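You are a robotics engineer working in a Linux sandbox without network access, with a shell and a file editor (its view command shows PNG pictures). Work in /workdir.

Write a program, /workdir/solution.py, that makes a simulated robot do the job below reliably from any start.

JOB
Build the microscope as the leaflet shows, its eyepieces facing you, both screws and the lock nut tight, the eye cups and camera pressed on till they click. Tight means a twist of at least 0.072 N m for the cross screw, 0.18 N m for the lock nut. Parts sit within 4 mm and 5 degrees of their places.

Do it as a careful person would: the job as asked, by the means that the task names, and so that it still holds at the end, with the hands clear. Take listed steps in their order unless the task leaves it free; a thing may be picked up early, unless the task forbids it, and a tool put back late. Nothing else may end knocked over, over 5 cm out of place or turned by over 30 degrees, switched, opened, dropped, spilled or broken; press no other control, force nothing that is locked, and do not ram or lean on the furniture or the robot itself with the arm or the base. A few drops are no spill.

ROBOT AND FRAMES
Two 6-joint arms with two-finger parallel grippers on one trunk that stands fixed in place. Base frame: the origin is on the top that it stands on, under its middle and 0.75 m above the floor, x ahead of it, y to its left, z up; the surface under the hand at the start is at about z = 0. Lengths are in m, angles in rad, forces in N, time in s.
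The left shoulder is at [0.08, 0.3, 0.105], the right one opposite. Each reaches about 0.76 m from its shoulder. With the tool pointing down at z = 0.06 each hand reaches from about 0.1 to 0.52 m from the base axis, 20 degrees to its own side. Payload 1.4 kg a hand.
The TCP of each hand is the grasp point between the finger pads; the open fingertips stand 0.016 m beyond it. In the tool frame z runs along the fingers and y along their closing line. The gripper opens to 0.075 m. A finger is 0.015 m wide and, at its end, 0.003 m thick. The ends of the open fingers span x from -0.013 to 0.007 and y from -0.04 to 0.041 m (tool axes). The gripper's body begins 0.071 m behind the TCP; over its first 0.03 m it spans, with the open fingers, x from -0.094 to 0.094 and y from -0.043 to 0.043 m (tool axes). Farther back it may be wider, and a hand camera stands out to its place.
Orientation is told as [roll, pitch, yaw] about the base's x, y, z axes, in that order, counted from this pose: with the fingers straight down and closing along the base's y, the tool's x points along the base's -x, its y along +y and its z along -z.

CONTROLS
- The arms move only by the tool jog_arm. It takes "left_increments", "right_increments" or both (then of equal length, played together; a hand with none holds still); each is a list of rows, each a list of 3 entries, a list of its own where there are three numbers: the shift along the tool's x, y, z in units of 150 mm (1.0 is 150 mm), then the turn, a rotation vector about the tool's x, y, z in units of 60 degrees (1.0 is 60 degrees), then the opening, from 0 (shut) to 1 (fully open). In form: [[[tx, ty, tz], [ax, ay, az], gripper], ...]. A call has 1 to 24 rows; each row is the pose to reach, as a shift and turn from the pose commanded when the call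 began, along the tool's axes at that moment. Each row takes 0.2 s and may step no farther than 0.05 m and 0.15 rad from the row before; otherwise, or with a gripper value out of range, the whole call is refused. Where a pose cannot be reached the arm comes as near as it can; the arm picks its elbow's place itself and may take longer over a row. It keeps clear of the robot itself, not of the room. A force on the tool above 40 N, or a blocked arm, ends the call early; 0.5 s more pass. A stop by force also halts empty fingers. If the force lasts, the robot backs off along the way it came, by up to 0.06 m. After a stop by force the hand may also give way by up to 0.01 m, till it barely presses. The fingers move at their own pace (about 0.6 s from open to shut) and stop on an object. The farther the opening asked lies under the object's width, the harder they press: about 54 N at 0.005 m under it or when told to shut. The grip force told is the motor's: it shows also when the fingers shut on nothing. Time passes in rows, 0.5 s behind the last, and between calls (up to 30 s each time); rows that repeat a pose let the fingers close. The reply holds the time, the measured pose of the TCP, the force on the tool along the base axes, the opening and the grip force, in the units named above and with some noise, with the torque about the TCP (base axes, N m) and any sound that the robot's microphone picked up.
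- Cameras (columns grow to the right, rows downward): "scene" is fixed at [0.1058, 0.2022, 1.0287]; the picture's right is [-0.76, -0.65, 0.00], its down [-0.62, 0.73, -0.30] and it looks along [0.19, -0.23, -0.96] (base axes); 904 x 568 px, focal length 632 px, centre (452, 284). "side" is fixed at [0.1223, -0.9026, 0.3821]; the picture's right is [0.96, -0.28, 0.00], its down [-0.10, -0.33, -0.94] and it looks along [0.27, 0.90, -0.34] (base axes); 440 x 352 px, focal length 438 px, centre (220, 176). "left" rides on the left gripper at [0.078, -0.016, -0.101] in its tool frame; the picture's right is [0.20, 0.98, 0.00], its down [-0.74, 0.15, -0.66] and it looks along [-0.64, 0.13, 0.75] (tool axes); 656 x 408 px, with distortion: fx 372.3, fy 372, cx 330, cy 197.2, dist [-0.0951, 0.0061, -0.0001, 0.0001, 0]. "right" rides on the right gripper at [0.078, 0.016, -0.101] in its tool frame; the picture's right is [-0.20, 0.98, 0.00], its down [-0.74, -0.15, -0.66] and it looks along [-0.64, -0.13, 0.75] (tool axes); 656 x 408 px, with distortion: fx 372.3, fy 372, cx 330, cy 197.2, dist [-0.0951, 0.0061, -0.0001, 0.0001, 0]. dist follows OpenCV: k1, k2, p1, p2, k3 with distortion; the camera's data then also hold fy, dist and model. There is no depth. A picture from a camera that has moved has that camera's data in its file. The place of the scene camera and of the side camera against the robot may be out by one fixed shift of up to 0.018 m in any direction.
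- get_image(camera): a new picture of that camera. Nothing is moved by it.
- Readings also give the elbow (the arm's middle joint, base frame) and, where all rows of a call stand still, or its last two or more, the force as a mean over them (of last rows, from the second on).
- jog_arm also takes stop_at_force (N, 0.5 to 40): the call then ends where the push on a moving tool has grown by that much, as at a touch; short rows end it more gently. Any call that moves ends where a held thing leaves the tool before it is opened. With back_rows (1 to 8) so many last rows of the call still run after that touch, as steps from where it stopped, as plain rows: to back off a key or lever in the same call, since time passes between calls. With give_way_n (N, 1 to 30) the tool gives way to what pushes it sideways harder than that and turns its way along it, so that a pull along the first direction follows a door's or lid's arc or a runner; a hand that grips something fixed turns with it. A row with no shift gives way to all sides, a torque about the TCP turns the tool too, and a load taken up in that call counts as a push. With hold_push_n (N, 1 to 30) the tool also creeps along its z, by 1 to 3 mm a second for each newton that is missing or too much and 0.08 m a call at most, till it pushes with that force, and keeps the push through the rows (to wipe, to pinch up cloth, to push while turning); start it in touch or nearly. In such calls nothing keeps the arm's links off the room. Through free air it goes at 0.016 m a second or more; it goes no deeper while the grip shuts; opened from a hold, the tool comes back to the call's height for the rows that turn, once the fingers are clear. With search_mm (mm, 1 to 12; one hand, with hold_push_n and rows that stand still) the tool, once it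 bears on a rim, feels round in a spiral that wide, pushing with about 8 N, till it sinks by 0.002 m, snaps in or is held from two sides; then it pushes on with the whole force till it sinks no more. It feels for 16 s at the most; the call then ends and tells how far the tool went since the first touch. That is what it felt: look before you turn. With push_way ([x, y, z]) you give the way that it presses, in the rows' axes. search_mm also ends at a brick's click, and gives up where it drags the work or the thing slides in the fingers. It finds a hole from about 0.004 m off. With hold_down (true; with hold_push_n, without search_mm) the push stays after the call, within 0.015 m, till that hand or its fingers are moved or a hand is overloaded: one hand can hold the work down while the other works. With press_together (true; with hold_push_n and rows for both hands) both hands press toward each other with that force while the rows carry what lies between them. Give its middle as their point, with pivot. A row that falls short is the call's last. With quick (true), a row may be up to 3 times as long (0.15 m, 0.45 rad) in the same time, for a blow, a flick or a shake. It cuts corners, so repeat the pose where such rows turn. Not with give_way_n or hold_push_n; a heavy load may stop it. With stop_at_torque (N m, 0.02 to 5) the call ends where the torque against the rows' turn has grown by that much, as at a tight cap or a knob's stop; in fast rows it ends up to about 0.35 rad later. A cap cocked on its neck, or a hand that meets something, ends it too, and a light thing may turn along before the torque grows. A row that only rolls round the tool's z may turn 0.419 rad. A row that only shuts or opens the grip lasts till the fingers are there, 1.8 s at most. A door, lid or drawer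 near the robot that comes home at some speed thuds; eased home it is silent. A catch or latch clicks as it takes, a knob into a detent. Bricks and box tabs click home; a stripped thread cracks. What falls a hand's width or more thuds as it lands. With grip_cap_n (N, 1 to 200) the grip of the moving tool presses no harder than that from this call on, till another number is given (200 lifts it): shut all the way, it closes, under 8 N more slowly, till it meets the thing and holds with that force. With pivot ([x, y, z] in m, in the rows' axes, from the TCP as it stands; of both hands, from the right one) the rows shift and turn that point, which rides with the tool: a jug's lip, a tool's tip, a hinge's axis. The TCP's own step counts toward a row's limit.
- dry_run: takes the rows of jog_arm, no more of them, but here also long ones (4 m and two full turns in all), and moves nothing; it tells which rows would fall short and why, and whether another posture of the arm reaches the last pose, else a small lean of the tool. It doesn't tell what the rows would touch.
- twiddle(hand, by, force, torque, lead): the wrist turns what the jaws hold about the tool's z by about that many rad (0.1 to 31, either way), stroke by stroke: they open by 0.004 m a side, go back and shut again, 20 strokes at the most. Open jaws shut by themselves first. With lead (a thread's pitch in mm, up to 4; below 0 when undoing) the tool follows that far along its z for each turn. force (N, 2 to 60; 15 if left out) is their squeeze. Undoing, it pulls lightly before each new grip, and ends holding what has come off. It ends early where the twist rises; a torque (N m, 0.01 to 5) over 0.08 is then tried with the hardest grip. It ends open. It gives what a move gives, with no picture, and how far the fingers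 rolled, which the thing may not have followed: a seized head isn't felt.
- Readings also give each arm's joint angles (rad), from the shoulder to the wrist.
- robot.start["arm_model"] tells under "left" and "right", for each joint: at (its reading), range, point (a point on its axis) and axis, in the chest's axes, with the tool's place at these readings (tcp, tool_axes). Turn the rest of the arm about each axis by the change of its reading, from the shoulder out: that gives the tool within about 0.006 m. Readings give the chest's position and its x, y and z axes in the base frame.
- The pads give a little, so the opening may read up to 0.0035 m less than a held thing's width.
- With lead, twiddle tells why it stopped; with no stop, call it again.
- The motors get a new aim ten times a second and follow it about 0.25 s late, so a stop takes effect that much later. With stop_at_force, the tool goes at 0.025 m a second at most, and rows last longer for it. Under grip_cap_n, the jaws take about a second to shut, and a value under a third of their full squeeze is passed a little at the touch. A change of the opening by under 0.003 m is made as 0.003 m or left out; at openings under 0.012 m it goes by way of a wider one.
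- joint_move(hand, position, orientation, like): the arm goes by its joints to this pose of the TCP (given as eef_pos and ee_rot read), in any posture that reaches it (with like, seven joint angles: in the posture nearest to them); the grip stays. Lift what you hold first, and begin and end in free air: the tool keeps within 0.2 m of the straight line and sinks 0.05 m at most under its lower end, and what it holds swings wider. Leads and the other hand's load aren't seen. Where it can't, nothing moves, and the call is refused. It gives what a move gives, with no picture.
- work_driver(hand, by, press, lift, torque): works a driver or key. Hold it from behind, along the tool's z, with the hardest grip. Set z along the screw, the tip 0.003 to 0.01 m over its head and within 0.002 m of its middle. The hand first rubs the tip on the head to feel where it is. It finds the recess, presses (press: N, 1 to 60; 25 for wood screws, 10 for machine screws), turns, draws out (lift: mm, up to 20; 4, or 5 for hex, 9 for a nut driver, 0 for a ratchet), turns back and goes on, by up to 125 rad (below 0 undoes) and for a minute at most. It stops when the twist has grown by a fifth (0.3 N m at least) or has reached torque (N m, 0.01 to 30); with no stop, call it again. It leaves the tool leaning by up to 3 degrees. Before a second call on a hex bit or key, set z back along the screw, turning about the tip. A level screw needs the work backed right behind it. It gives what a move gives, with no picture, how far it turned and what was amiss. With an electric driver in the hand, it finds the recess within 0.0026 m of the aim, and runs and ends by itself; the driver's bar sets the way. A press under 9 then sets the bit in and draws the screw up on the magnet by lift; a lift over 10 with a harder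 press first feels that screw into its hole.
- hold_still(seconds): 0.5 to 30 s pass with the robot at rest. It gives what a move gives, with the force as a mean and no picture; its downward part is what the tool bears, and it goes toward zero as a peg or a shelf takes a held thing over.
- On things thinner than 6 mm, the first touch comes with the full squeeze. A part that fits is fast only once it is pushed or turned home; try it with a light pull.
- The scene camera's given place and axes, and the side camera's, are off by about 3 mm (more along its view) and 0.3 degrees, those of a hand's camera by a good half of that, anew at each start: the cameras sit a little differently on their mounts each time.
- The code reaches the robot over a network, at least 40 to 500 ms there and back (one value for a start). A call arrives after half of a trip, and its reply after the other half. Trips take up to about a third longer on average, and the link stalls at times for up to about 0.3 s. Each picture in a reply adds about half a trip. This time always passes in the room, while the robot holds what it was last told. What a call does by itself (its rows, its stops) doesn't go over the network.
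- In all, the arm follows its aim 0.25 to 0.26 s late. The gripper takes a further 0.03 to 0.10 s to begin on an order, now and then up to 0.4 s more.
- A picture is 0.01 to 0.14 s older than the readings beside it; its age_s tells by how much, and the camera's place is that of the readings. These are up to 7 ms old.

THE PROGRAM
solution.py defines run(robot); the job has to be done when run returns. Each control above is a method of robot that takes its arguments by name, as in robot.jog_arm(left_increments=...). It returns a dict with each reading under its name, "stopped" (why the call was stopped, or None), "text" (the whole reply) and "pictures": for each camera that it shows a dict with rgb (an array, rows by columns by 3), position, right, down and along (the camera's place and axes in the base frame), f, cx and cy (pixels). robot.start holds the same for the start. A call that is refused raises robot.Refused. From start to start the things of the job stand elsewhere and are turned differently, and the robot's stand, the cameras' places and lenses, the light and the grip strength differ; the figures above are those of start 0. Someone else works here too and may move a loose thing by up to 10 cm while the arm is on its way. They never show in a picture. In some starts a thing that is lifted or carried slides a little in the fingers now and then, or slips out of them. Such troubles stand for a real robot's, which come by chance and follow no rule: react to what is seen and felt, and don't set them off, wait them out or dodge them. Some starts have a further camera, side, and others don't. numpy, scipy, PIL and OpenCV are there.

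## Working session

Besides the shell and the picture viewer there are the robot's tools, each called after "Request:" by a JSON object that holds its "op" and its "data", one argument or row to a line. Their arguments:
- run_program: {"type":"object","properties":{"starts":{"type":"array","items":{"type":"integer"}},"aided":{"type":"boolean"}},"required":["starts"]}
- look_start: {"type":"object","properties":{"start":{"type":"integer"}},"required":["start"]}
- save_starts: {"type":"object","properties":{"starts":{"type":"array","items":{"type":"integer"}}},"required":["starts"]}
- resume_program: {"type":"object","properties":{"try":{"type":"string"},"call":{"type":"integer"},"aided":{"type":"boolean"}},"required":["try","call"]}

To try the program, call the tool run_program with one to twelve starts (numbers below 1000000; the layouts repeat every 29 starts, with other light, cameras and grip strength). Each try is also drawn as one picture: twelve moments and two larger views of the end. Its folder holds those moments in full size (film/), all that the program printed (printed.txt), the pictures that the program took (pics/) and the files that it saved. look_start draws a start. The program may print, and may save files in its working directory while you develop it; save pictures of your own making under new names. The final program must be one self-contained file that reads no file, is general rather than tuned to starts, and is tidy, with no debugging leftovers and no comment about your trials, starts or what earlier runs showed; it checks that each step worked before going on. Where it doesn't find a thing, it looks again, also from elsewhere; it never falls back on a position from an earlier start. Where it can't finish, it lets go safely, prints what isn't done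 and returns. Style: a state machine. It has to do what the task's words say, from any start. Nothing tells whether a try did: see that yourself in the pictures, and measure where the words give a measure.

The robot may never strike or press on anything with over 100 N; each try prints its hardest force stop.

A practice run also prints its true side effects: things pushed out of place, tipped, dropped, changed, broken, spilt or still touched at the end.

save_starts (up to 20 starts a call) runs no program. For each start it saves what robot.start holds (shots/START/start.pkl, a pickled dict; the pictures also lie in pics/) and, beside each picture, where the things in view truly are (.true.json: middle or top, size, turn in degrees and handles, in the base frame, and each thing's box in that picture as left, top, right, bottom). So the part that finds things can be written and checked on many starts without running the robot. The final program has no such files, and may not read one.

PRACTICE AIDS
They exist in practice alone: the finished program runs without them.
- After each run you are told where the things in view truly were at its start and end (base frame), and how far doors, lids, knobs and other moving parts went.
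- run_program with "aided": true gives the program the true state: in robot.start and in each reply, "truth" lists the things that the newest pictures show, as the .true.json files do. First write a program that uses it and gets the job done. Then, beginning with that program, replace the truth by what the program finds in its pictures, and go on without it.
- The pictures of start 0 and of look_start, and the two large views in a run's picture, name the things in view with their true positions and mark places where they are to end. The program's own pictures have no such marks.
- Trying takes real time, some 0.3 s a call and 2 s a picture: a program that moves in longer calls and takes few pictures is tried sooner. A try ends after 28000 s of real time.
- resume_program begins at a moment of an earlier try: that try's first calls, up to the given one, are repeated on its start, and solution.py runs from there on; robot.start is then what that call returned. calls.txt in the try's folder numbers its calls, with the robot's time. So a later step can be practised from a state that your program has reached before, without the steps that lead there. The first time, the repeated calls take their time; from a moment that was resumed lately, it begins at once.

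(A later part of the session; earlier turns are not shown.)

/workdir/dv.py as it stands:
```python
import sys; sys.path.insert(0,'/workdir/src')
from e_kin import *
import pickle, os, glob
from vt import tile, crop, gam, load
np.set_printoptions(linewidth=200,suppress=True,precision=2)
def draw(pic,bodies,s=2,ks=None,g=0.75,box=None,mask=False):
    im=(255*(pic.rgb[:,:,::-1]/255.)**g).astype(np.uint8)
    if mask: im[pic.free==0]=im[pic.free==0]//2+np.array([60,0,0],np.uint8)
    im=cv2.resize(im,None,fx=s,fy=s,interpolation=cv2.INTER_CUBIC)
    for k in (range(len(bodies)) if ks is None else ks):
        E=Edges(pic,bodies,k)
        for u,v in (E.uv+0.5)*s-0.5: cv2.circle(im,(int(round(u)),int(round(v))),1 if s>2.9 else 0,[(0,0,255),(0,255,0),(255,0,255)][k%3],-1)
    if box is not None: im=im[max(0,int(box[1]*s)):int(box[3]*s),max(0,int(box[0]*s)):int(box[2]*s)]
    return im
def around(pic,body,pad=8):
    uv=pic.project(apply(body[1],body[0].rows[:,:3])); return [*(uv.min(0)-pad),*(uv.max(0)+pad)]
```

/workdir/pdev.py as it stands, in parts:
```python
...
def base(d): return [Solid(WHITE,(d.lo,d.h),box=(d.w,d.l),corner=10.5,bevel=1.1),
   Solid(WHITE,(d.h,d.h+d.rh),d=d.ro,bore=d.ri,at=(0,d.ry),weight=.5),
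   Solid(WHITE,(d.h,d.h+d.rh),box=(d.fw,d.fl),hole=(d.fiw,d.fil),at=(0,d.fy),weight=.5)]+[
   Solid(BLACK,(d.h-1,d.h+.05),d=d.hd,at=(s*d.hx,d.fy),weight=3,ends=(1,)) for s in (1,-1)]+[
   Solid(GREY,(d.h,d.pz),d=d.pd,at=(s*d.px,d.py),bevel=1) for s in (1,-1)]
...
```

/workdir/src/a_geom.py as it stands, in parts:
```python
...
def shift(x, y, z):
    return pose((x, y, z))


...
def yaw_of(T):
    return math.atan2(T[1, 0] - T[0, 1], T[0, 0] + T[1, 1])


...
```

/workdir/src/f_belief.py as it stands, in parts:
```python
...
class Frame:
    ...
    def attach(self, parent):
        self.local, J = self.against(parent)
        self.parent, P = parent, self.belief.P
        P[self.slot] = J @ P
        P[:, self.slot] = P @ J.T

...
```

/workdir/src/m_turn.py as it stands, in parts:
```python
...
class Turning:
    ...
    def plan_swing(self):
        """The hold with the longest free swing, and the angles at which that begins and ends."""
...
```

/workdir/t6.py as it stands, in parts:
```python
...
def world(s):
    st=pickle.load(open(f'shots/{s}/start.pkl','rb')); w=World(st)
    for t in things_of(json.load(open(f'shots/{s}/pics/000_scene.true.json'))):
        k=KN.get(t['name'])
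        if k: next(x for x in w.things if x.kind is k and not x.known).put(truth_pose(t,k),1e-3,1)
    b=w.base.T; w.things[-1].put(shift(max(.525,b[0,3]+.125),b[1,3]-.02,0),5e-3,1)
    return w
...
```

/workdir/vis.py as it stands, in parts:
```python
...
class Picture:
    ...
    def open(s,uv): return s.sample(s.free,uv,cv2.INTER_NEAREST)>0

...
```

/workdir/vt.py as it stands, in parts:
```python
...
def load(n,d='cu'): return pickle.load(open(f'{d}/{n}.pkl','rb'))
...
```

```bash
cd /workdir; cat src/k_hands.py src/l_fit.py src/m_turn.py
```

```text
from j_arm import *
# ---------------------------------------------------------------------------------------------
# Looking, picking and putting.


class Lost(Trouble):
    """A thing is not where it was believed to be."""


POSTURES = [rz(heading * DEG) @ ry(-lean * DEG) @ DOWN @ rz(roll * DEG)
            for heading in range(0, 360, 20) for lean in (0, 15, 30, 45) for roll in (0, 45, -45, 90, -90, 135, -135, 180)
            if lean or not roll]
LOOKOUTS = np.array([(0.5, 0.3), (0.2, 0.3), (0.18, 0.1), (0.45, 0.1), (0.47, -0.12), (0.17, -0.1), (0.18, -0.29), (0.48, -0.3)])


class Hands:
    def __init__(self, robot):
        self.robot, self.world = robot, World(robot.start)
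        self.arms = {hand: Arm(robot, self.world, hand) for hand in HANDS}

    def look(self, camera, steady=None):
        data = self.robot.get_image(camera=camera)["pictures"][camera]
        if camera in self.arms:
            self.arms[camera].read_picture(data)
        return self.world.follow(self.world.view(data, camera), steady)

    def park(self, hand):
        arm = self.arms[hand]
        if np.abs(arm.tool.q - PARK[hand]).max() > 0.1:
            arm.travel(PARK[hand], FULL, self.world.unknown_height())

    def use(self, hand):
        self.park(OTHER[hand])
        return self.arms[hand]

    def viewpoint(self, hand, point, distances, wish, floor=0.0):
        """Joints at which the hand's camera looks at a point. wish gives a cost for the line of sight."""
        tool, options = self.world.tools[hand], []
        space = Space(self.world, hand, [(t.shape, t.T) for t in self.world.known()], True, floor)
        ray = MOUNT[hand][:3, :3] @ unit(np.array([0, -0.18, 1]))
        for k, distance in enumerate(distances):
            for R in POSTURES:
                T = pose(point) @ R @ pose(-MOUNT[hand][:3, 3] - ray * distance)
                q = tool.rough_joints(T) if T[2, 3] > floor + 0.03 else None
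                if joint_room(q) > 0.1:
                    options.append((wish(R[:3, :3] @ ray) + 0.15 * norm(q - tool.q) + 0.2 * k, len(options), q))
        return next((q for _, _, q in sorted(options)[:150] if min(space.gaps(q, FULL)) > 0.02), None)

    def inspect(self, point, wish):
        """Looks at a point from near by with the right hand's camera."""
        q = self.viewpoint("right", point, (0.17, 0.21, 0.26), wish)
        if q is not None:
            self.use("right").travel(q, FULL)
        return self.look("right")

    def search(self, camera, fallen=False):
        search = Search(self.world, self.look(camera))
        search.run(fallen)
        return search.strangers

    def search_at(self, point, distance, slant=(0, 0), fallen=False):
        """Searches round a point of the table with a hand's camera. Gives the places of what it can't name."""
        floor, sight = self.world.unknown_height(), unit(np.r_[slant, -1.0])
        for hand in HANDS if point[1] < 0.08 else HANDS[::-1]:
            q = self.viewpoint(hand, np.r_[point[:2], 0], distance + np.arange(4) * 0.05, lambda ray: angle_between(ray, sight), floor)
            if q is not None:
                self.use(hand).travel(q, FULL, floor)
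                return self.search(hand, fallen)
        return []

    def survey(self):
        """Looks over the whole table."""
        for camera in ("scene", *HANDS):
            search = Search(self.world, self.world.follow(self.world.view(self.robot.start["pictures"][camera], camera)))
            search.run()
        for hand, arm in self.arms.items():
            arm.play(joint_rows(hand, arm.tool.q, arm.tool.q - (0, 0.4, 0, 0, 0, 0)))
            self.park(hand)
        self.search("scene")
        self.find([self.world.base], np.array([0.35, -0.3]))
        for point in self.lookouts():
            self.search_at(point, 0.3)
        self.find(self.world.things[:-3], self.world.base.T[:2, 3])

    def lookouts(self):
        base = self.world.base
        return np.clip(LOOKOUTS + (0, base.T[1, 3] if base.known else -0.25), -0.75, 0.6)

    def find(self, things, near):
        """Searches round a place, then wherever something unnamed lies, from new sides till the things are found."""
        for distance, slant in ((0.26, (0, 0)), (0.2, (0.5, -0.4)), (0.24, (0.3, 0.7))):
            if all(thing.known for thing in things):
                return
            strangers, seen = self.search_at(near, distance, slant, True), [near]
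            if not all(thing.known for thing in things):
                for hand in HANDS:
                    self.park(hand)
                strangers += self.search("scene", True)
            while not all(thing.known for thing in things):
                places = [(norm(p[:2] - near) + cost, p[:2]) for group, cost in ((strangers, 0), (self.lookouts(), 0.3)) for p in group
                          if min(norm(p[:2] - other) for other in seen) > 0.07 and p[0] < 0.7]
                if not places:
                    break
                seen.append(min(places, key=lambda place: place[0])[1])
                strangers += self.search_at(seen[-1], distance, slant, True)

    def pick(self, thing, stance):
        arm = self.use(stance.hand)
        grip, planned = stance.grip.T, stance.T
        thing.relabel(min((thing.T @ turn for turn in thing.kind.turns), key=lambda T: norm(T - planned)))

        def goal(back):
            return pose(stance.way * back) @ thing.T @ grip

        arm.travel(arm.joints_for(goal(APPROACH)), stance.opening)
        for back in (APPROACH, 14 * MM):
            if back < APPROACH:
                arm.settle(goal(APPROACH), 2 * MM)
                arm.glide([goal(back)])
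            if not self.look(arm.hand).shows(thing):
                arm.glide([goal(APPROACH)])
                raise Lost("the %s is not seen in its place" % thing.kind.name)
            if np.linalg.norm(apply(thing.T, thing.kind.skin) - apply(planned, thing.kind.skin), axis=1).max() > 8 * MM:
                arm.glide([goal(APPROACH)])
                raise Trouble("the %s has moved" % thing.kind.name)
        arm.settle(goal(14 * MM), 1 * MM)
        arm.glide([goal(0)], 5 * MM)
        arm.settle(goal(0), 0.7 * MM)
        width = arm.grip(0, thing.kind.squeeze)
        note("grip", thing.kind.name, width, twist(inv(goal(0)) @ arm.tool.T))
        if abs(width - stance.grip.width + 1.5 * MM) > 3.5 * MM:
            arm.grip(stance.opening)
            arm.glide([goal(APPROACH)])
            raise Lost("the fingers missed the %s" % thing.kind.name)
        self.clasp(arm, thing, grip)
        arm.glide([pose(UP * HOVER) @ arm.tool.T], 5 * MM)

    def clasp(self, arm, thing, grip):
        """Takes in that the closing fingers have centred the thing and squared it to themselves."""
        thing.attach(arm.tool)
        A = adjoint(inv(thing.local))
        thing.loosen(A @ spread(np.array([0.3, 3, 0.3]) * MM, np.array([2, 0.5, 2])) @ A.T)
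        axes = np.eye(6)[[1, 3, 5]]
        arm.tool.measure(thing, axes @ twist(thing.local @ grip), np.diag([0.3 * MM, 0.5 * DEG, 0.5 * DEG]) ** 2, axes)
        arm.tool.load = thing.kind.mass

    def release(self, arm, stance, parent):
        thing = arm.held
        thing.attach(parent)
        arm.tool.load = 0.0
        arm.grip(stance.opening)
        return thing

    def withdraw(self, arm, stance):
        T = arm.tool.T
        arm.glide([pose(stance.way * 8 * MM) @ T], 4 * MM)
        arm.glide([pose(stance.way * APPROACH) @ T])

    def put(self, stance):
        """Sets the held thing down on the table."""
        arm = self.arms[stance.hand]
        thing = arm.held

        def goal(height):
            return pose(UP * height) @ stance.T @ inv(thing.local)

        arm.travel(arm.joints_for(goal(HOVER)))
        self.look(arm.hand)
        arm.settle(goal(HOVER), 2 * MM)
        arm.glide([goal(4 * MM), goal(-1.5 * MM)], 4 * MM)
        note("put", thing.kind.name, twist(inv(stance.T) @ thing.T))
        self.release(arm, stance, None)
        thing.put(shift(*(thing.T - stance.T)[:2, 3], 0) @ stance.T, 1.5 * MM, 2 if thing.kind.folds else 0.1)
        self.withdraw(arm, stance)
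        self.look(arm.hand)
from k_hands import *
# ---------------------------------------------------------------------------------------------
# Fitting a held part into or over its seat.


class Fitting:
    def __init__(self, hands, step, carrier, stance):
        self.hands, self.step, self.carrier, self.stance = hands, step, carrier, stance
        self.arm = hands.arms[stance.hand]
        self.thing = self.arm.held
        self.seat = step.seat @ min(step.kind.turns, key=lambda turn: norm(carrier.T @ step.seat @ turn - stance.T))

    @property
    def axis(self):
        return (self.carrier.T @ self.seat)[:3, 2]

    def goal(self, height):
        return self.carrier.T @ self.seat @ shift(0, 0, height) @ inv(self.thing.local)

    def offset(self):
        return twist(inv(self.carrier.T @ self.seat) @ self.thing.T)

    def look(self, near=True):
        """Near its seat, a part's shadow may be taken for it."""
        if not self.hands.look(self.arm.hand, self.thing if near else None).shows(self.thing):
            note("held thing not seen")

    def look_in_touch(self):
        """The wrist bends under a load, and the part may slide in the fingers."""
        tool = self.arm.tool
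        tool.loosen(40 * tool.wobble())
        self.thing.loosen(loosely(self.thing.shape, 0.4 * MM, 0.7))
        self.look()
        tool.loosen(40 * tool.wobble())

    def hover(self):
        arm, depth = self.arm, self.step.depth
        arm.glide([self.goal(depth + 4 * MM)], 4 * MM)
        self.look()
        arm.settle(self.goal(depth + 3 * MM), 0.35 * MM, self.thing.local[:3, 3], self.axis)
        note("hover", self.offset(), np.sqrt(np.diag(self.thing.doubt(self.carrier))), arm.force)

    def feel(self, push, width):
        arm = self.arm
        arm.play([arm.aim] * 2, hold_push_n=push, search_mm=width, push_way=(arm.aim[:3, :3].T @ -self.axis).tolist())
        arm.aim, arm.lead = arm.told, np.zeros(6)

    def sunk(self):
        self.look_in_touch()
        note("seen", self.offset() - [0, 0, self.step.depth, 0, 0, 0], self.arm.force)
        return self.step.depth - self.offset()[2]

    def enter(self):
        """Brings the part's end into the seat. Feeling round would tip a part that is held high, so that comes later."""
        arm, step = self.arm, self.step
        arm.travel(arm.joints_for(self.goal(step.depth + HOVER)))
        self.look(False)
        arm.settle(self.goal(step.depth + HOVER), 2 * MM, self.thing.local[:3, 3], self.axis)
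        way, low = min(step.depth - step.short, 5 * MM), self.stance.grip.T[2, 3] < 45 * MM
        for attempt in range(5):
            self.hover()
            arm.glide([self.goal(step.depth - way - 2 * MM)], 1.5 * MM)
            note("probe", self.offset() - [0, 0, step.depth, 0, 0, 0], arm.force)
            if self.sunk() > 0.5 * way:
                return
            if low or attempt > 1:
                self.feel(6, 4 if low else 2)
                if self.sunk() > 0.5 * way:
                    return
            arm.glide([pose(self.axis * (way + 4 * MM)) @ arm.tool.T], 4 * MM)
            self.look_in_touch()
        raise Trouble("the %s does not go in" % step.name)

    def slide(self):
        arm, step = self.arm, self.step
        while self.offset()[2] > step.short + 0.02:
            height = self.offset()[2]
            arm.glide([self.goal(max(height - 0.04, step.short + 0.01))], 6 * MM)
            self.look_in_touch()
            note("slid", self.offset(), arm.force)
            if self.offset()[2] > height - 5 * MM:
                raise Trouble("the %s jams" % step.name)
        arm.glide([self.goal(step.short - 2 * MM)], 3 * MM)
        note("home", self.offset(), arm.force)

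    def let_go(self):
        self.hands.release(self.arm, self.stance, self.carrier)
        self.thing.reset(self.carrier, self.seat @ shift(0, 0, self.step.short * (self.step.finish == "screw")), loosely(self.thing.shape, 1.5 * MM, 2))
        self.hands.withdraw(self.arm, self.stance)
        view = self.hands.look(self.arm.hand)
        note("result", view.shows(self.thing), twist(inv(self.seat) @ self.thing.local), np.sqrt(np.diag(self.thing.doubt(self.carrier))))
        if self.step.depth < 5 * MM:
            self.thing.loosen(loosely(self.thing.shape, 1 * MM, 1))
            view = self.hands.inspect(self.thing.T[:3, 3], lambda ray: abs(ray[2] + 0.3))
            note("side", view.shows(self.thing), twist(inv(self.seat) @ self.thing.local), np.sqrt(np.diag(self.thing.doubt(self.carrier))))
from l_fit import *
# ---------------------------------------------------------------------------------------------
# Running a screw or a nut down. The tool can't stand upright over either, so the leaning hand
# rolls the head along its pads, and tightens it by swinging round the thread's axis.

TIP_SLOPE = 40 * DEG


class Turning:
    def __init__(self, hands, step, carrier, thing):
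        self.hands, self.step, self.carrier, self.thing = hands, step, carrier, thing
        self.arm, self.head = hands.arms["right"], step.kind.shape.solids[-1]
        self.width = 2 * self.head.outer[0]
        self.opening = self.width + 5 * MM
        self.planner = Planner(hands.world, thing)

    def goal(self, hold, angle, ahead=0.0, aside=0.0, up=0.0):
        """The tool's pose with the fingers' lowest corner on the axis, just over the face that the head comes down on."""
        lean, flip = hold
        face = self.head.T[2, 3] - self.head.height
        return (self.carrier.T @ self.step.seat @ rz(angle) @ shift(ahead, aside, face + 0.5 * MM + up)
                @ ry(-lean) @ DOWN @ rz(flip) @ mm(6 if flip else -7, 0, -16))

    def free(self, poses):
        return (all(self.planner.strain("right", T) < math.inf for T in poses)
                and self.planner.crowding("right", poses, self.opening + 2 * MM) < math.inf)

    def holds(self):
        return [(lean * DEG, flip) for lean in (5, 10, 15, 20, 27, 33, 39, 45, 51, 54, 57, 64) for flip in (0, math.pi)]

    def stretch(self, hold, height):
        """From where to where the hand may go ahead with a pad still on the head."""
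        lean, flip = hold
        behind, before = (TIP_SLOPE - lean, lean) if flip else (math.pi / 2 - lean, lean)
        depth = 2 * self.head.height + height - 1.5 * MM
        return -min(depth / math.tan(before), 10 * MM), min(depth / math.tan(max(behind, 0.01)), 10 * MM)

    def plan_rubbing(self):
        options = []
        for hold in self.holds():
            for angle in np.arange(0, 360, 6) * DEG:
                ends = self.stretch(hold, 3 * MM)
                poses = [self.goal(hold, angle, ahead, aside) for ahead in ends for aside in (-3.5 * MM, 3.5 * MM)] + [self.goal(hold, angle, up=HOVER)]
                if self.free(poses):
                    cost = self.planner.strain("right", poses[-1]) + self.planner.crowding("right", poses, self.opening)
                    options.append((cost - 150 * np.ptp(self.stretch(hold, 0.0)), hold, angle))
        note("   rubbing", len(options), *[(round(c, 1), round(h[0] / DEG), round(h[1]), round(a / DEG)) for c, h, a in sorted(options)[:5]])
        return min(options)[1:] if options else None

    def plan_swing(self):
        """The hold with the longest free swing, and the angles at which that begins and ends."""
        options, angles = [], np.arange(360, 0, -4) * DEG
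        for hold in self.holds():
            free = [self.free([self.goal(hold, a, up=up) for up in (0, self.step.short + 5 * MM)]) for a in angles]
            count, k = max((next((n for n in range(40) if not free[(k + n) % len(free)]), 40), k) for k in range(len(free)))
            options.append((count - 3 * hold[0], hold, angles[k], angles[k] - (count - 1) * 4 * DEG))
        return max(options)[1:]

    @property
    def height(self):
        return twist(inv(self.step.seat) @ self.thing.local)[2]

    def measure(self):
        self.thing.loosen(spread(np.array([0.1, 0.1, 1.5]) * MM, np.array([0.3, 0.3, 0.01])))
        view = self.hands.inspect(apply(self.thing.T, self.head.T[:3, 3]), lambda ray: abs(ray[2] + 0.2) + 0.5 * ray @ self.outward)
        note("  measured", view.shows(self.thing), twist(inv(self.step.seat) @ self.thing.local), self.carrier.T[:2, 3] * 1000, yaw_of(self.carrier.T) / DEG)

    @property
    def outward(self):
        return self.carrier.T[:3, 0] * np.sign(self.step.seat[0, 3])

    def approach(self, hold, angle, up=0.0):
        arm, above = self.arm, self.goal(hold, angle, up=self.step.short + 5 * MM)
        arm.travel(arm.joints_for(self.goal(hold, angle, up=HOVER)), self.opening)
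        self.hands.look("right", self.thing)
        arm.settle(self.goal(hold, angle, up=self.step.short + 5 * MM), 0.7 * MM)
        arm.glide([self.goal(hold, angle, up=up)], 3 * MM)
        self.hands.look("right", self.thing)
        arm.settle(self.goal(hold, angle, up=up), 0.5 * MM, (0, 0, 16 * MM))

    def rub(self, hold, angle, drop):
        """Rolls the head clockwise, by one pad going back and the other going ahead, till it should have sunk by drop."""
        arm, height, pitch = self.arm, self.height, 0.8 * MM
        self.approach(hold, angle)
        aside, places, goal = (self.opening - self.width) / 2 + 1.8 * MM, [], height - drop
        while height > goal:
            back, ahead = self.stretch(hold, max(height, 0.0))
            n = int((ahead - back) / (6 * MM)) + 1
            for side, (a, b) in ((1, (ahead, back)), (-1, (back, ahead))):
                places += [(a, 0.0), (a, side * aside), (a, side * aside)] + [(s, side * aside) for s in np.linspace(a, b, n + 1)[1:]]
            height -= 2 * (ahead - back) / (math.pi * self.width) * pitch
        note("  rub", len(places))
        arm.play([arm.command(self.goal(hold, angle, *place)) for place in places + [(0.0, 0.0)]])
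        arm.glide([self.goal(hold, angle, up=HOVER)], 4 * MM)

    def swing(self, hold, start, end, up, step=0.12, **options):
        angles = np.linspace(start, end, int(abs(end - start) / step) + 2)
        return self.arm.play([self.arm.command(self.goal(hold, a, up=up)) for a in angles[1:]], **options)

    def stroke(self, hold, first, last, cap):
        arm = self.arm
        arm.settle(self.goal(hold, first), 0.7 * MM, (0, 0, 16 * MM))
        width = arm.grip(0, cap)
        f0, t0 = arm.force, arm.reply["right_wrist_torque"]
        self.swing(hold, first, last, 0.0, 0.08)
        note("  stroke", cap, width, arm.tool.width, arm.reply["right_grip_force"], f0, arm.force, np.array(t0), np.array(arm.reply["right_wrist_torque"]), twist(inv(self.goal(hold, last)) @ arm.tool.T))
        arm.grip(self.opening)
        self.swing(hold, last, first, 0.5 * MM)

    def run(self):
        rubbing = self.plan_rubbing()
        self.measure()
        for _ in range(4):
            self.rub(*rubbing, min(self.height + 1 * MM, 4 * MM))
            self.measure()
            if self.height < 0.4 * MM:
                break
```

```bash
cd /workdir; cat dev.py exp2.py exp3.py rs.sh lg.sh ov.py t6.py t23.py t25.py
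```

```text
# dev harness: call counting, checkpoints, overlays, truth
import sys,os,pickle,json,time,io
sys.path[:0]=['/workdir','/workdir/src']
import importlib
MODS=sorted(f[:-3] for f in os.listdir('/workdir/src') if f.endswith('.py'))
top=importlib.import_module(MODS[-1]); globals().update({k:v for k,v in vars(top).items() if not k.startswith('__')})
import dv
from t6 import KN,truth_pose,things_of,LEAF,desc
def fmt(x):
    if isinstance(x,np.ndarray):
        if x.shape==(6,): return '[%s|%s]'%(' '.join('%.1f'%(v*1e3) for v in x[:3]),' '.join('%.1f'%(v/DEG) for v in x[3:]))
        return '['+' '.join('%.3g'%v for v in x.ravel())+']'
    return '%.4g'%x if isinstance(x,float) else str(x)
class Rob:
    def __init__(s,robot): s.r,s.n,s.start,s.Refused,s.t,s.truth=robot,0,robot.start,robot.Refused,0,None; s.log=open('log.txt','w')
    def __getattr__(s,k):
        def f(**kw):
            s.n+=1; r=getattr(s.r,k)(**kw); s.t=r.get('time_s',s.t)
            if 'truth' in r: s.truth=things_of(r['truth'])
            ex=[l for l in r.get('text','').split('\n') if not l.startswith(('time_s','left_','right_','chest','stops so far')) and 'joints allow' not in l and k!='get_image']
            if ex: s.note('   !',' / '.join(ex)[:400])
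            return r
        return f
    def note(s,*a): print(s.n,*map(fmt,a),file=s.log,flush=True)
R=[None]
def _note(*a): R[0].note(*a) if R[0] else print(*map(fmt,a))
for m in MODS:
    if hasattr(sys.modules[m],'note'): sys.modules[m].note=_note
note=_note
NAMED={}
for k,v in list(globals().items()):
    if isinstance(v,Kind):
        NAMED[k]=v; NAMED[k+'.s']=v.shape
        for i,g in enumerate(v.grips): NAMED[f'{k}.g{i}']=g
for i,st in enumerate(STEPS): NAMED[f'st{i}']=st
IDS={id(v):k for k,v in NAMED.items()}
class Pk(pickle.Pickler):
    def persistent_id(s,o): return 'robot' if isinstance(o,Rob) else 'blanks' if type(o) is dict and isinstance(o.get('right'),Picture) else IDS.get(id(o))
class Up(pickle.Unpickler):
    def persistent_load(s,k): return R[0] if k=='robot' else World.blanks if k=='blanks' else NAMED[k]
World.blanks={h:Picture(pickle.load(open('/workdir/shots/1/start.pkl','rb'))['pictures'][h]) for h in HANDS}
def save(obj,tag):
    os.makedirs('ck',exist_ok=True); Pk(open(f'ck/{R[0].n}.pkl','wb')).dump(obj); note('== checkpoint',tag,'t=%.0f'%R[0].t)
def restore(path):
    if R[0] is not None: R[0].n=int(os.path.basename(path)[:-4])
    return Up(open(path,'rb')).load()
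import zlib
_view,_follow=World.view,World.follow
def view(w,data,name):
    if R[0] is not None:
        f=io.BytesIO(); d=dict(data); d['rgb']=cv2.imencode('.png',np.asarray(d['rgb']))[1]; Pk(f).dump((w,d,name)); os.makedirs('o',exist_ok=True)
        open(f'o/{R[0].n or name}.z','wb').write(zlib.compress(f.getvalue(),1))
    return _view(w,data,name)
def brief(v): return ' '.join(f'{t.kind.name.split()[-1][:5]}:{v.amount[t]:.0f}/{q:.2f}' for t,q in v.quality.items())
def follow(w,v,*a,**k):
    _follow(w,v,*a,**k)
    if R[0] is not None: note('  look',brief(v))
    return v
World.view,World.follow=view,follow
def rundir(r):
    import glob; r=str(r); return glob.glob(f'/workdir/runs/{int(r.split("_")[0]):03d}_start{r.split("_")[1] if "_" in r else "*"}')[0]
def replay(r,n):
    w,d,name=Up(io.BytesIO(zlib.decompress(open(f'{rundir(r)}/o/{n}.z','rb').read()))).load(); d['rgb']=cv2.imdecode(d['rgb'],1)
    return w,d,name
def start(robot):
    R[0]=Rob(robot); return R[0]
def from_truth(w,truth):
    for t in truth:
        k=KN.get(t['name'])
        if k is None: continue
        T=truth_pose(t,k)
        if any(x.kind is k and norm(apply(x.T,k.shape.centre)-apply(T,k.shape.centre))<0.012 for x in w.known()): continue
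        x=next((x for x in w.things if x.kind is k and not x.known),None)
        if x: x.put(T,1.5*MM,1.5 if k.folds or k is SCREW else .1)
Tool.slack=0.0
World.refused=[]
import sys; sys.path.insert(0,'/workdir')
from dev import *
import traceback
def fetch(H,step,carrier):
    w=H.world
    for attempt in range(6):
        things=[t for t in w.things if t.kind is step.kind and t.parent is None]
        thing=max(things,key=lambda t:t.known-norm(t.T[:2,3]-(.35,-.3)))
        if not thing.known: H.find([thing],thing.T[:2,3])
        P=Planner(w,thing); F=P.fittings('right',carrier.T@step.seat,step,P.grips)
        note('fittings',len(F),*[desc(f) for f in F[:3]])
        if attempt<3 and step.kind is not SCREW: F=[f for f in F if f.cost+f.grip.cost<F[0].cost+F[0].grip.cost+.6]
        picks=P.picks('right',thing.T,[f.grip for f in F],6)
        try:
            if picks:
                cost={f.grip:f for f in F}; p=min(picks,key=lambda p:p.cost+p.grip.cost+cost[p.grip].cost)
                note('pick',desc(p),'fit',desc(cost[p.grip])); H.pick(thing,p); return cost[p.grip]
            for hand in HANDS:
                picks=P.picks(hand,thing.T,P.grips,6)
                plan=picks and P.transfer(picks,P.spots((thing.T[:3,3]+w.base.T[:3,3])/2),[f.grip for f in F])
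                if plan: break
            note('transfer',hand,desc(plan[0]),desc(plan[1]),plan[1].T[:2,3])
            H.pick(thing,plan[0]); H.put(plan[1])
        except Lost as e: note('lost',e); thing.known=False
        except Trouble as e: note('trouble',e)
def main(robot,resume,body):
    rob=start(robot)
    World.refused=[]
    try: body(rob,*(restore(f'/workdir/runs/{resume[0]}/ck/{resume[1]}.pkl') if resume else ()))
    except Exception: note(traceback.format_exc())
def steps(upto,turn=True):
    def body(rob,H=None,built=None,st=None):
        if H is None:
            H=Hands(rob); H.survey(); built={'base':H.world.base}; save((H,built,None),'surveyed')
        w=H.world
        for s_ in STEPS:
            if s_.name in built: built[s_.name].reset(built[s_.carrier],s_.seat@min(s_.kind.turns,key=lambda t:norm(s_.seat@t-built[s_.name].local)),loosely(s_.kind.shape,.1*MM,.05))
        for step in STEPS[len(built)-1:upto]:
            note('=====',step.name); carrier=built[step.carrier]; arm=H.arms['right']
            if not isinstance(st,Thing):
                if not arm.held: st=fetch(H,step,carrier); save((H,built,st),'held')
                F=Fitting(H,step,carrier,st); F.enter(); F.slide()
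                if step.finish=='click': F.click()
                F.let_go(); st=F.thing
                if step.finish=='screw': save((H,built,st),'started')
            if step.finish=='screw':
                if not turn: return
                Turning(H,step,carrier,st).run()
            built[step.name]=st; st=None; save((H,built,None),'done')
    return body
from exp2 import *
def yaw(rob,H):
    rob.get_image(camera='right')
    return [(t['yaw'],t['centre'][2]) for t in rob.truth if t['name']=='cross screw' and t['centre'][2]>.01]
def body(rob,H,built,st):
    w=H.world; built['column'].reset(w.base,STEPS[3].seat.copy(),loosely(COLUMN.shape,.1*MM,.05))
    T=Turning(H,STEPS[4],built['base'],st); hold,angle=T.plan_rubbing(); arm=T.arm
    T.approach(hold,angle); note(yaw(rob,H))
    def go(*places):
        arm.play([arm.command(T.goal(hold,angle,*p)) for p in places])
        S=T.carrier.T@T.step.seat@rz(angle); c=apply(inv(S)@arm.tool.T,np.array([7,0,16])*MM)*1e3-[0,0,15.5]
        return c, S[:3,:3].T@arm.force
    for over in (2,3,4.5):
        for side,(a,b) in ((1,(6,-6)),(-1,(-6,6))):
            y=side*(2.5+over)*MM
            go((a*MM,0)); r=go((a*MM,y/2),(a*MM,y)); r2=go(*[(s*MM,y) for s in np.linspace(a,b,5)[1:]])
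            note(over,side,*r,*r2,yaw(rob,H))
    go((0,0))
#!/bin/sh
# rs.sh TRY CALL ARGS: write a solution.py that resumes the step runner
if [ "$1" = - ]; then R=None; else R="('$1',$2)"; fi
printf "import sys; sys.path.insert(0,'/workdir')\nfrom exp2 import *\ndef run(robot): main(robot,$R,steps($3))\n" > /workdir/solution.py
#!/bin/sh
# lg.sh RUN [width]: the log without look lines
grep -v -e '  look' -e '   patch' -e '   review' /workdir/runs/$(printf %03d $1)_start${3:-*}/log.txt | cut -c1-${2:-260}
# ov.py RUN n1 n2 ... [-r raw] [-b before] [-c x,y,w,h] [-s scale] [-k kindname]: tile overlays
from dev import *
from vt import tile,gam
a=sys.argv[1:]; c=None; s=1.0; kn=None
if '-c' in a: c=list(map(int,a[a.index('-c')+1].split(',')))
if '-s' in a: s=float(a[a.index('-s')+1])
if '-k' in a: kn=a[a.index('-k')+1]
ns=[x for i,x in enumerate(a[1:],1) if x.isdigit() and a[i-1] not in('-s',)]; ims=[]
for n in ns:
    w,d,name=replay(a[0],n); v=w.view(d,name)
    if '-b' not in a: w.follow(v); print(n,brief(v))
    back=inv(v.camera.T); vis=[t for t in w.known() if v.picture.may_show(apply(back@t.T,t.shape.centre),t.shape.radius)]
    bodies=[(t.shape,back@t.T) for t in vis]; S=max(s,2)
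    im=dv.draw(v.picture,bodies,S,ks=[] if '-r' in a else range(len(vis)),g=0.7)
    if kn:
        t=min((t for t in vis if kn in t.kind.name),key=lambda t:norm(apply(back@t.T,t.shape.centre))); uv=v.picture.project(apply(back@t.T,t.shape.centre)); W,H_=(c or [0,0,160,160])[2:]
        cc=[int(max(0,uv[0]-W/2)),int(max(0,uv[1]-H_/2)),W,H_]
    else: cc=c
    if cc: im=im[int(S*cc[1]):int(S*(cc[1]+cc[3])),int(S*cc[0]):int(S*(cc[0]+cc[2]))]
    im=cv2.resize(im,None,fx=s/S,fy=s/S,interpolation=cv2.INTER_AREA); cv2.putText(im,n,(3,14),0,.5,(255,255,255)); ims.append(im)
tile(ims,min(len(ims),max(1,1400//ims[0].shape[1])),'v/a.png')
# offline feasibility of the fittings in every layout
from dv import *
from i_plan import *
import json,time
KN={'microscope base':BASE,'stage disc':DISC,'stage clip':CLIP,'upright column':COLUMN,'long spacer':LONG,'ring lamp':LAMP,'short spacer':SHORT,'focus arm':FOCUS,'zoom barrel':BARREL,'binocular head':HEAD,'eyepiece':EYEPIECE,'camera tube':TUBE,'cross screw':SCREW,'lock nut':NUT,'eye cup':CUP,'camera':CAMERA}
LYING=mm(0,0,2.5)@ry(-83.5*DEG)
def truth_pose(t,kind):
    sh=kind.shape; R=rz(t['yaw']*DEG)
    if kind is SCREW: return shift(*t['centre'][:2],0)@R@rz(math.pi)@mm(-9,0,0)@SCREW.rests[0]
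    return shift(*t['centre'][:2],0)@R@shift(-sh.centre[0],-sh.centre[1],0)
def things_of(x): return x if isinstance(x,list) else x['things']
LEAF=Shape([Solid(WHITE,(0,320),box=(30,440),frame=mm(15,0,0)@ry(30*DEG))],30)
def world(s):
    st=pickle.load(open(f'shots/{s}/start.pkl','rb')); w=World(st)
    for t in things_of(json.load(open(f'shots/{s}/pics/000_scene.true.json'))):
        k=KN.get(t['name'])
        if k: next(x for x in w.things if x.kind is k and not x.known).put(truth_pose(t,k),1e-3,1)
    b=w.base.T; w.things[-1].put(shift(max(.525,b[0,3]+.125),b[1,3]-.02,0),5e-3,1)
    return w
def desc(s): 
    T=s.T@s.grip.T; return f"c{s.cost+s.grip.cost:.1f} l{s.grip.lean} w{s.grip.width*1e3:.0f} h{math.degrees(math.atan2(T[1,2],T[0,2])):.0f}{'^' if T[2,0]>0.05 else ''} z{s.grip.T[2,3]*1e3:.0f}"+(f" b{s.blind*1e3:.1f}" if hasattr(s,'blind') else '')
if __name__=='__main__':
  for s in map(int,sys.argv[1:]):
    w=world(s); b=w.base.T
    if abs(yaw_of(b)/DEG+90)>30: w.base.put(shift(*b[:3,3])@rz(-90*DEG),1e-3,1)
    print('start',s,w.base.T[:2,3],yaw_of(w.base.T)/DEG)
    for t in w.things[1:]: t.known=False
    built={'base':w.base}
    for step,t in zip(STEPS,w.things[1:]):
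        t0=time.time(); P=Planner(w,t); seat=built[step.carrier].T@step.seat
        F=P.fittings('right',seat,step,P.grips)
        print(f'  {step.name:15s} {len(P.grips):3d} {len(F):3d} {time.time()-t0:.1f}s',' | '.join(desc(f) for f in F[:4]),' leans',sorted({f.grip.lean for f in F}))
        t.put(seat,1e-3,1); t.attach(built[step.carrier]); built[step.name]=t
# picks of the screws at a checkpoint
from dev import *
H,built,st=restore(sys.argv[1]); w=H.world
step=STEPS[int(sys.argv[2])]
for t in w.things:
    if t.kind is step.kind and t.parent is None:
        P=Planner(w,t); F=P.fittings('right',built[step.carrier].T@step.seat,step,P.grips)
        print(t.T[:3,3],yaw_of(t.T@inv(t.kind.rests[0]))/DEG); print(' F',*[desc(f)+' x%.0f|'%(inv(f.grip.T)@mm(0,0,16))[0,3].__mul__(1e3) for f in F])
        for h in HANDS: print(' P',*[desc(p)+('*' if p.grip in [f.grip for f in F] else '')+'|' for p in P.picks(h,t.T,P.grips,30)])
from dev import *
H,built,st=restore('runs/029_start1/ck/214.pkl'); w=H.world
built['column'].local=STEPS[3].seat.copy()
for k in (4,5):
    t0=time.time(); T=Turning(H,STEPS[k],built['base'],st); T.plan_rubbing(); h,a,b=T.plan_swing(); print(h[0]/DEG,h[1],a/DEG,b/DEG,time.time()-t0)
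```

```bash
cd /workdir; ./lg.sh 30 '*' 230 | head -30; ls runs/030_start1; cat > t27.py <<'E'
# swing plans in every layout
from t6 import *
from m_turn import *
import m_turn
class HH: pass
for s in map(int,sys.argv[1:]):
    w=world(s); b=w.base.T
    if abs(yaw_of(b)/DEG+90)>30: w.base.put(shift(*b[:3,3])@rz(-90*DEG),1e-3,1)
    for t in w.things[1:]: t.known=False
    built={'base':w.base}; H=HH(); H.world=w; H.arms={'right':None}; out=[]
    for step,t in list(zip(STEPS,w.things[1:]))[:11]:
        t.put(built[step.carrier].T@step.seat,1e-3,1); t.attach(built[step.carrier]); built[step.name]=t
        if step.finish=='screw':
            t0=time.time(); h,a,b=Turning(H,step,built[step.carrier],t).plan_swing(); out.append('l%.0f%s %.0f..%.0f=%.0f (%.0fs)'%(h[0]/DEG,'v' if h[1] else '^',a/DEG,b/DEG,(a-b)/DEG,time.time()-t0))
    print(s,w.base.T[:2,3].round(2),round(yaw_of(w.base.T)/DEG),*out,sep=' | ')
E
(python3 t27.py $(seq 0 2 28) > /tmp/a.txt &  python3 t27.py $(seq 1 2 27) > /tmp/b.txt; wait); sort -n /tmp/a.txt /tmp/b.txt
```

```text
calls.txt
ck
film
film.png
log.txt
o
pics
printed.txt
solution.py
0 | [ 0.33 -0.06] | -89 | l5^ 160..148=12 (1s) | l54^ 208..128=80 (1s) | l64^ 192..148=44 (0s)
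1 | [ 0.36 -0.38] | -92 | l57^ 64..4=60 (1s) | l39v 176..128=48 (1s) | l20^ 108..72=36 (1s)
2 | [ 0.37 -0.15] | -90 | l57^ 64..32=32 (1s) | l54^ 192..128=64 (1s) | l27^ 108..72=36 (1s)
3 | [ 0.39 -0.41] | -89 | l57^ 64..-8=72 (1s) | l15v 160..128=32 (1s) | l27^ 108..72=36 (0s)
4 | [ 0.36 -0.1 ] | -91 | l57^ 64..40=24 (1s) | l54^ 204..128=76 (1s) | l33^ 108..72=36 (0s)
5 | [ 0.4  -0.39] | -99 | l57^ 64..4=60 (1s) | l39v 176..136=40 (1s) | l27^ 108..72=36 (0s)
6 | [ 0.38 -0.07] | -86 | l57^ 64..40=24 (1s) | l54^ 200..128=72 (1s) | l33^ 108..72=36 (0s)
7 | [ 0.4  -0.29] | -90 | l57^ 64..12=52 (1s) | l39v 184..140=44 (1s) | l27^ 108..72=36 (0s)
8 | [ 0.35 -0.07] | -90 | l5^ 160..148=12 (1s) | l54^ 208..128=80 (1s) | l51^ 188..148=40 (1s)
9 | [ 0.31 -0.09] | -92 | l5v 336..324=12 (1s) | l54^ 204..128=76 (1s) | l51^ 192..148=44 (1s)
10 | [ 0.38 -0.3 ] | -102 | l57^ 64..20=44 (1s) | l54^ 180..128=52 (1s) | l20^ 108..72=36 (1s)
11 | [ 0.37 -0.37] | -91 | l57^ 64..4=60 (1s) | l39v 176..128=48 (1s) | l20^ 108..72=36 (1s)
12 | [ 0.34 -0.39] | -99 | l57^ 64..8=56 (1s) | l39v 180..128=52 (1s) | l20^ 108..72=36 (1s)
13 | [ 0.36 -0.2 ] | -93 | l57^ 64..28=36 (1s) | l54^ 188..128=60 (1s) | l27^ 108..72=36 (1s)
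14 | [ 0.32 -0.08] | -89 | l5v 336..324=12 (1s) | l54^ 204..128=76 (1s) | l45^ 188..148=40 (1s)
15 | [ 0.36 -0.39] | -90 | l57^ 64..0=64 (1s) | l39v 168..128=40 (1s) | l27^ 108..72=36 (0s)
16 | [ 0.34 -0.09] | -97 | l5^ 160..148=12 (1s) | l54^ 208..128=80 (1s) | l45^ 192..148=44 (1s)
17 | [ 0.36 -0.49] | -90 | l57^ 64..-16=80 (1s) | l15v 160..124=36 (1s) | l33^ 108..72=36 (0s)
18 | [ 0.4  -0.39] | -90 | l57^ 64..0=64 (1s) | l39v 168..128=40 (1s) | l27^ 108..72=36 (0s)
19 | [ 0.38 -0.5 ] | -88 | l57^ 64..-20=84 (1s) | l15v 160..124=36 (1s) | l33^ 108..72=36 (0s)
20 | [ 0.36 -0.49] | -90 | l57^ 64..-16=80 (1s) | l15v 160..124=36 (1s) | l33^ 108..72=36 (0s)
21 | [ 0.36 -0.39] | -90 | l57^ 64..0=64 (1s) | l39v 168..128=40 (1s) | l27^ 108..72=36 (0s)
22 | [ 0.4  -0.08] | -81 | l57^ 64..36=28 (1s) | l54^ 192..128=64 (1s) | l33^ 108..72=36 (0s)
23 | [ 0.39 -0.08] | -90 | l57^ 64..44=20 (1s) | l54^ 200..128=72 (1s) | l39^ 108..72=36 (0s)
24 | [ 0.36 -0.19] | -90 | l57^ 64..28=36 (1s) | l54^ 188..128=60 (1s) | l27^ 108..72=36 (1s)
25 | [ 0.36 -0.07] | -94 | l5^ 160..148=12 (1s) | l54^ 208..128=80 (1s) | l54^ 192..148=44 (0s)
26 | [ 0.41 -0.08] | -83 | l57^ 64..36=28 (1s) | l54^ 192..128=64 (1s) | l33^ 108..72=36 (0s)
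27 | [ 0.38 -0.27] | -92 | l57^ 64..20=44 (1s) | l39v 192..144=48 (1s) | l20^ 108..72=36 (0s)
28 | [ 0.39 -0.37] | -91 | l57^ 64..4=60 (1s) | l39v 172..128=44 (1s) | l27^ 108..72=36 (0s)cut: invalid byte/character position ‘*’
Try 'cut --help' for more information.
grep: /workdir/runs/030_start230/log.txt: No such file or directory
```

```bash
cd /workdir; ./lg.sh 30 250 | head -24; python3 - <<'E'
import json
t=json.load(open('/workdir/shots/1/pics/000_scene.true.json')); t=t if isinstance(t,list) else t['things']
print([ (x['name'],x['size']) for x in t if 'driver' in x['name'] or 'block' in x['name']], t[0].keys())
E
grep -l -i driver shots/*/pics/*.true.json | head -3
```

```text
214 ===== left screw
214 turning 54 0
217   turning True [-0.5 0.3 7.3|-0.3 0.1 15.0] [368 -379] -92.18
222   stroke 15 0.0078 0.0078 35.1 [-1.3 0.3 1] [-0.7 0.1 -3] [-0.01 -0.01 -0.01] [-0.08 0.09 0.03] [-0.9 -0.7 1.2|0.0 0.1 -0.2]
225   turning True [-0.3 0.2 7.2|-0.6 -0.3 15.0] [368 -379] -92.19
229   stroke 15 0.0078 0.0078 35.4 [0.6 -0.2 0.2] [-2.5 -1.2 0.4] [0.01 0 0.02] [0.02 0.01 0.06] [-1.6 -1.0 1.3|-0.2 -0.1 -0.1]
232   turning False [-0.3 0.2 7.2|-0.6 -0.3 15.0] [368 -379] -92.19
236   stroke 15 0.0078 0.0078 35.6 [2.1 2.7 0.3] [-5.9 -2.5 -0.2] [-0.1 0.05 -0.05] [-0.01 0.02 0.04] [-1.4 -0.6 1.5|0.3 -0.1 -0.1]
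239   turning False [-0.4 0.2 7.2|-0.6 -0.3 15.0] [368 -379] -92.19
242   stroke 15 0.0078 0.0078 28.9 [-0.6 -0.3 -0.1] [-4.9 -1.9 -0.7] [0.02 -0.1 0.03] [-0.06 -0.01 0.04] [-0.9 -0.7 1.1|-0.1 0.2 -0.3]
245   nudged ring lamp 0.5441 0.7169 [-0.5 -0.1 -0.1|0.0 -0.0 -0.8]
245   turning True [-0.3 0.1 6.9|-0.6 -0.1 15.0] [368 -379] -92.2
249   stroke 15 0.0078 0.0078 29.3 [2.5 1.8 0.2] [-6.1 -2.2 -0.8] [-0.12 0.03 -0.03] [-0.04 -0.01 0.07] [-0.2 -0.8 1.3|0.1 0.3 -0.2]
252   turning True [-0.3 0.1 6.9|-0.4 0.1 15.0] [368 -379] -92.2
256   stroke 15 0.0078 0.0078 34.2 [-4.7 0.1 1.6] [-2.5 -1.8 -2.6] [-0.05 -0.08 0.02] [-0.1 0.03 0.05] [-0.9 -0.7 0.8|0.4 0.3 -0.3]
259   turning True [-0.3 0.1 6.6|-0.3 0.2 15.0] [368 -379] -92.2
263   stroke 15 0.0078 0.0078 34.3 [-0.9 1.1 0.2] [-5.7 -2.6 -1.3] [-0.01 -0.09 -0.02] [-0.04 0.01 0.02] [0.3 -0.7 1.4|0.5 0.2 0.0]
266   turning True [-0.3 0.1 6.5|-0.3 0.1 15.0] [368 -379] -92.2
271   stroke 15 0.0076 0.0078 35.4 [-0.1 0.5 2.6] [-5.7 -2.6 -0.9] [0.09 -0.06 0.04] [-0.03 -0.01 0.06] [-0.9 -0.5 1.3|0.3 0.2 -0.4]
274   turning True [-0.2 0.1 6.4|-0.3 0.1 15.0] [368 -379] -92.2
278   stroke 15 0.0078 0.0078 30.6 [1 -0.1 0.8] [-5.6 -2.7 0.1] [0.04 -0.02 0.03] [-0.09 -0.03 0.1] [0.3 -0.8 0.6|0.1 0.1 -0.2]
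281   turning True [-0.2 0.1 6.4|-0.2 0.3 15.0] [368 -379] -92.2
284   stroke 15 0.0078 0.0078 34.7 [-1.1 -0.6 0.6] [-5.2 -2.4 -2.5] [0.02 -0.09 0.02] [-0.03 -0.05 0.08] [0.2 -0.6 0.7|0.0 0.2 -0.3]
287   turning True [-0.2 -0.0 6.2|-0.2 0.3 15.0] [368 -379] -92.2
[] dict_keys(['name', 'centre', 'size', 'yaw', 'tilt', 'foot_top_z', 'box'])
```

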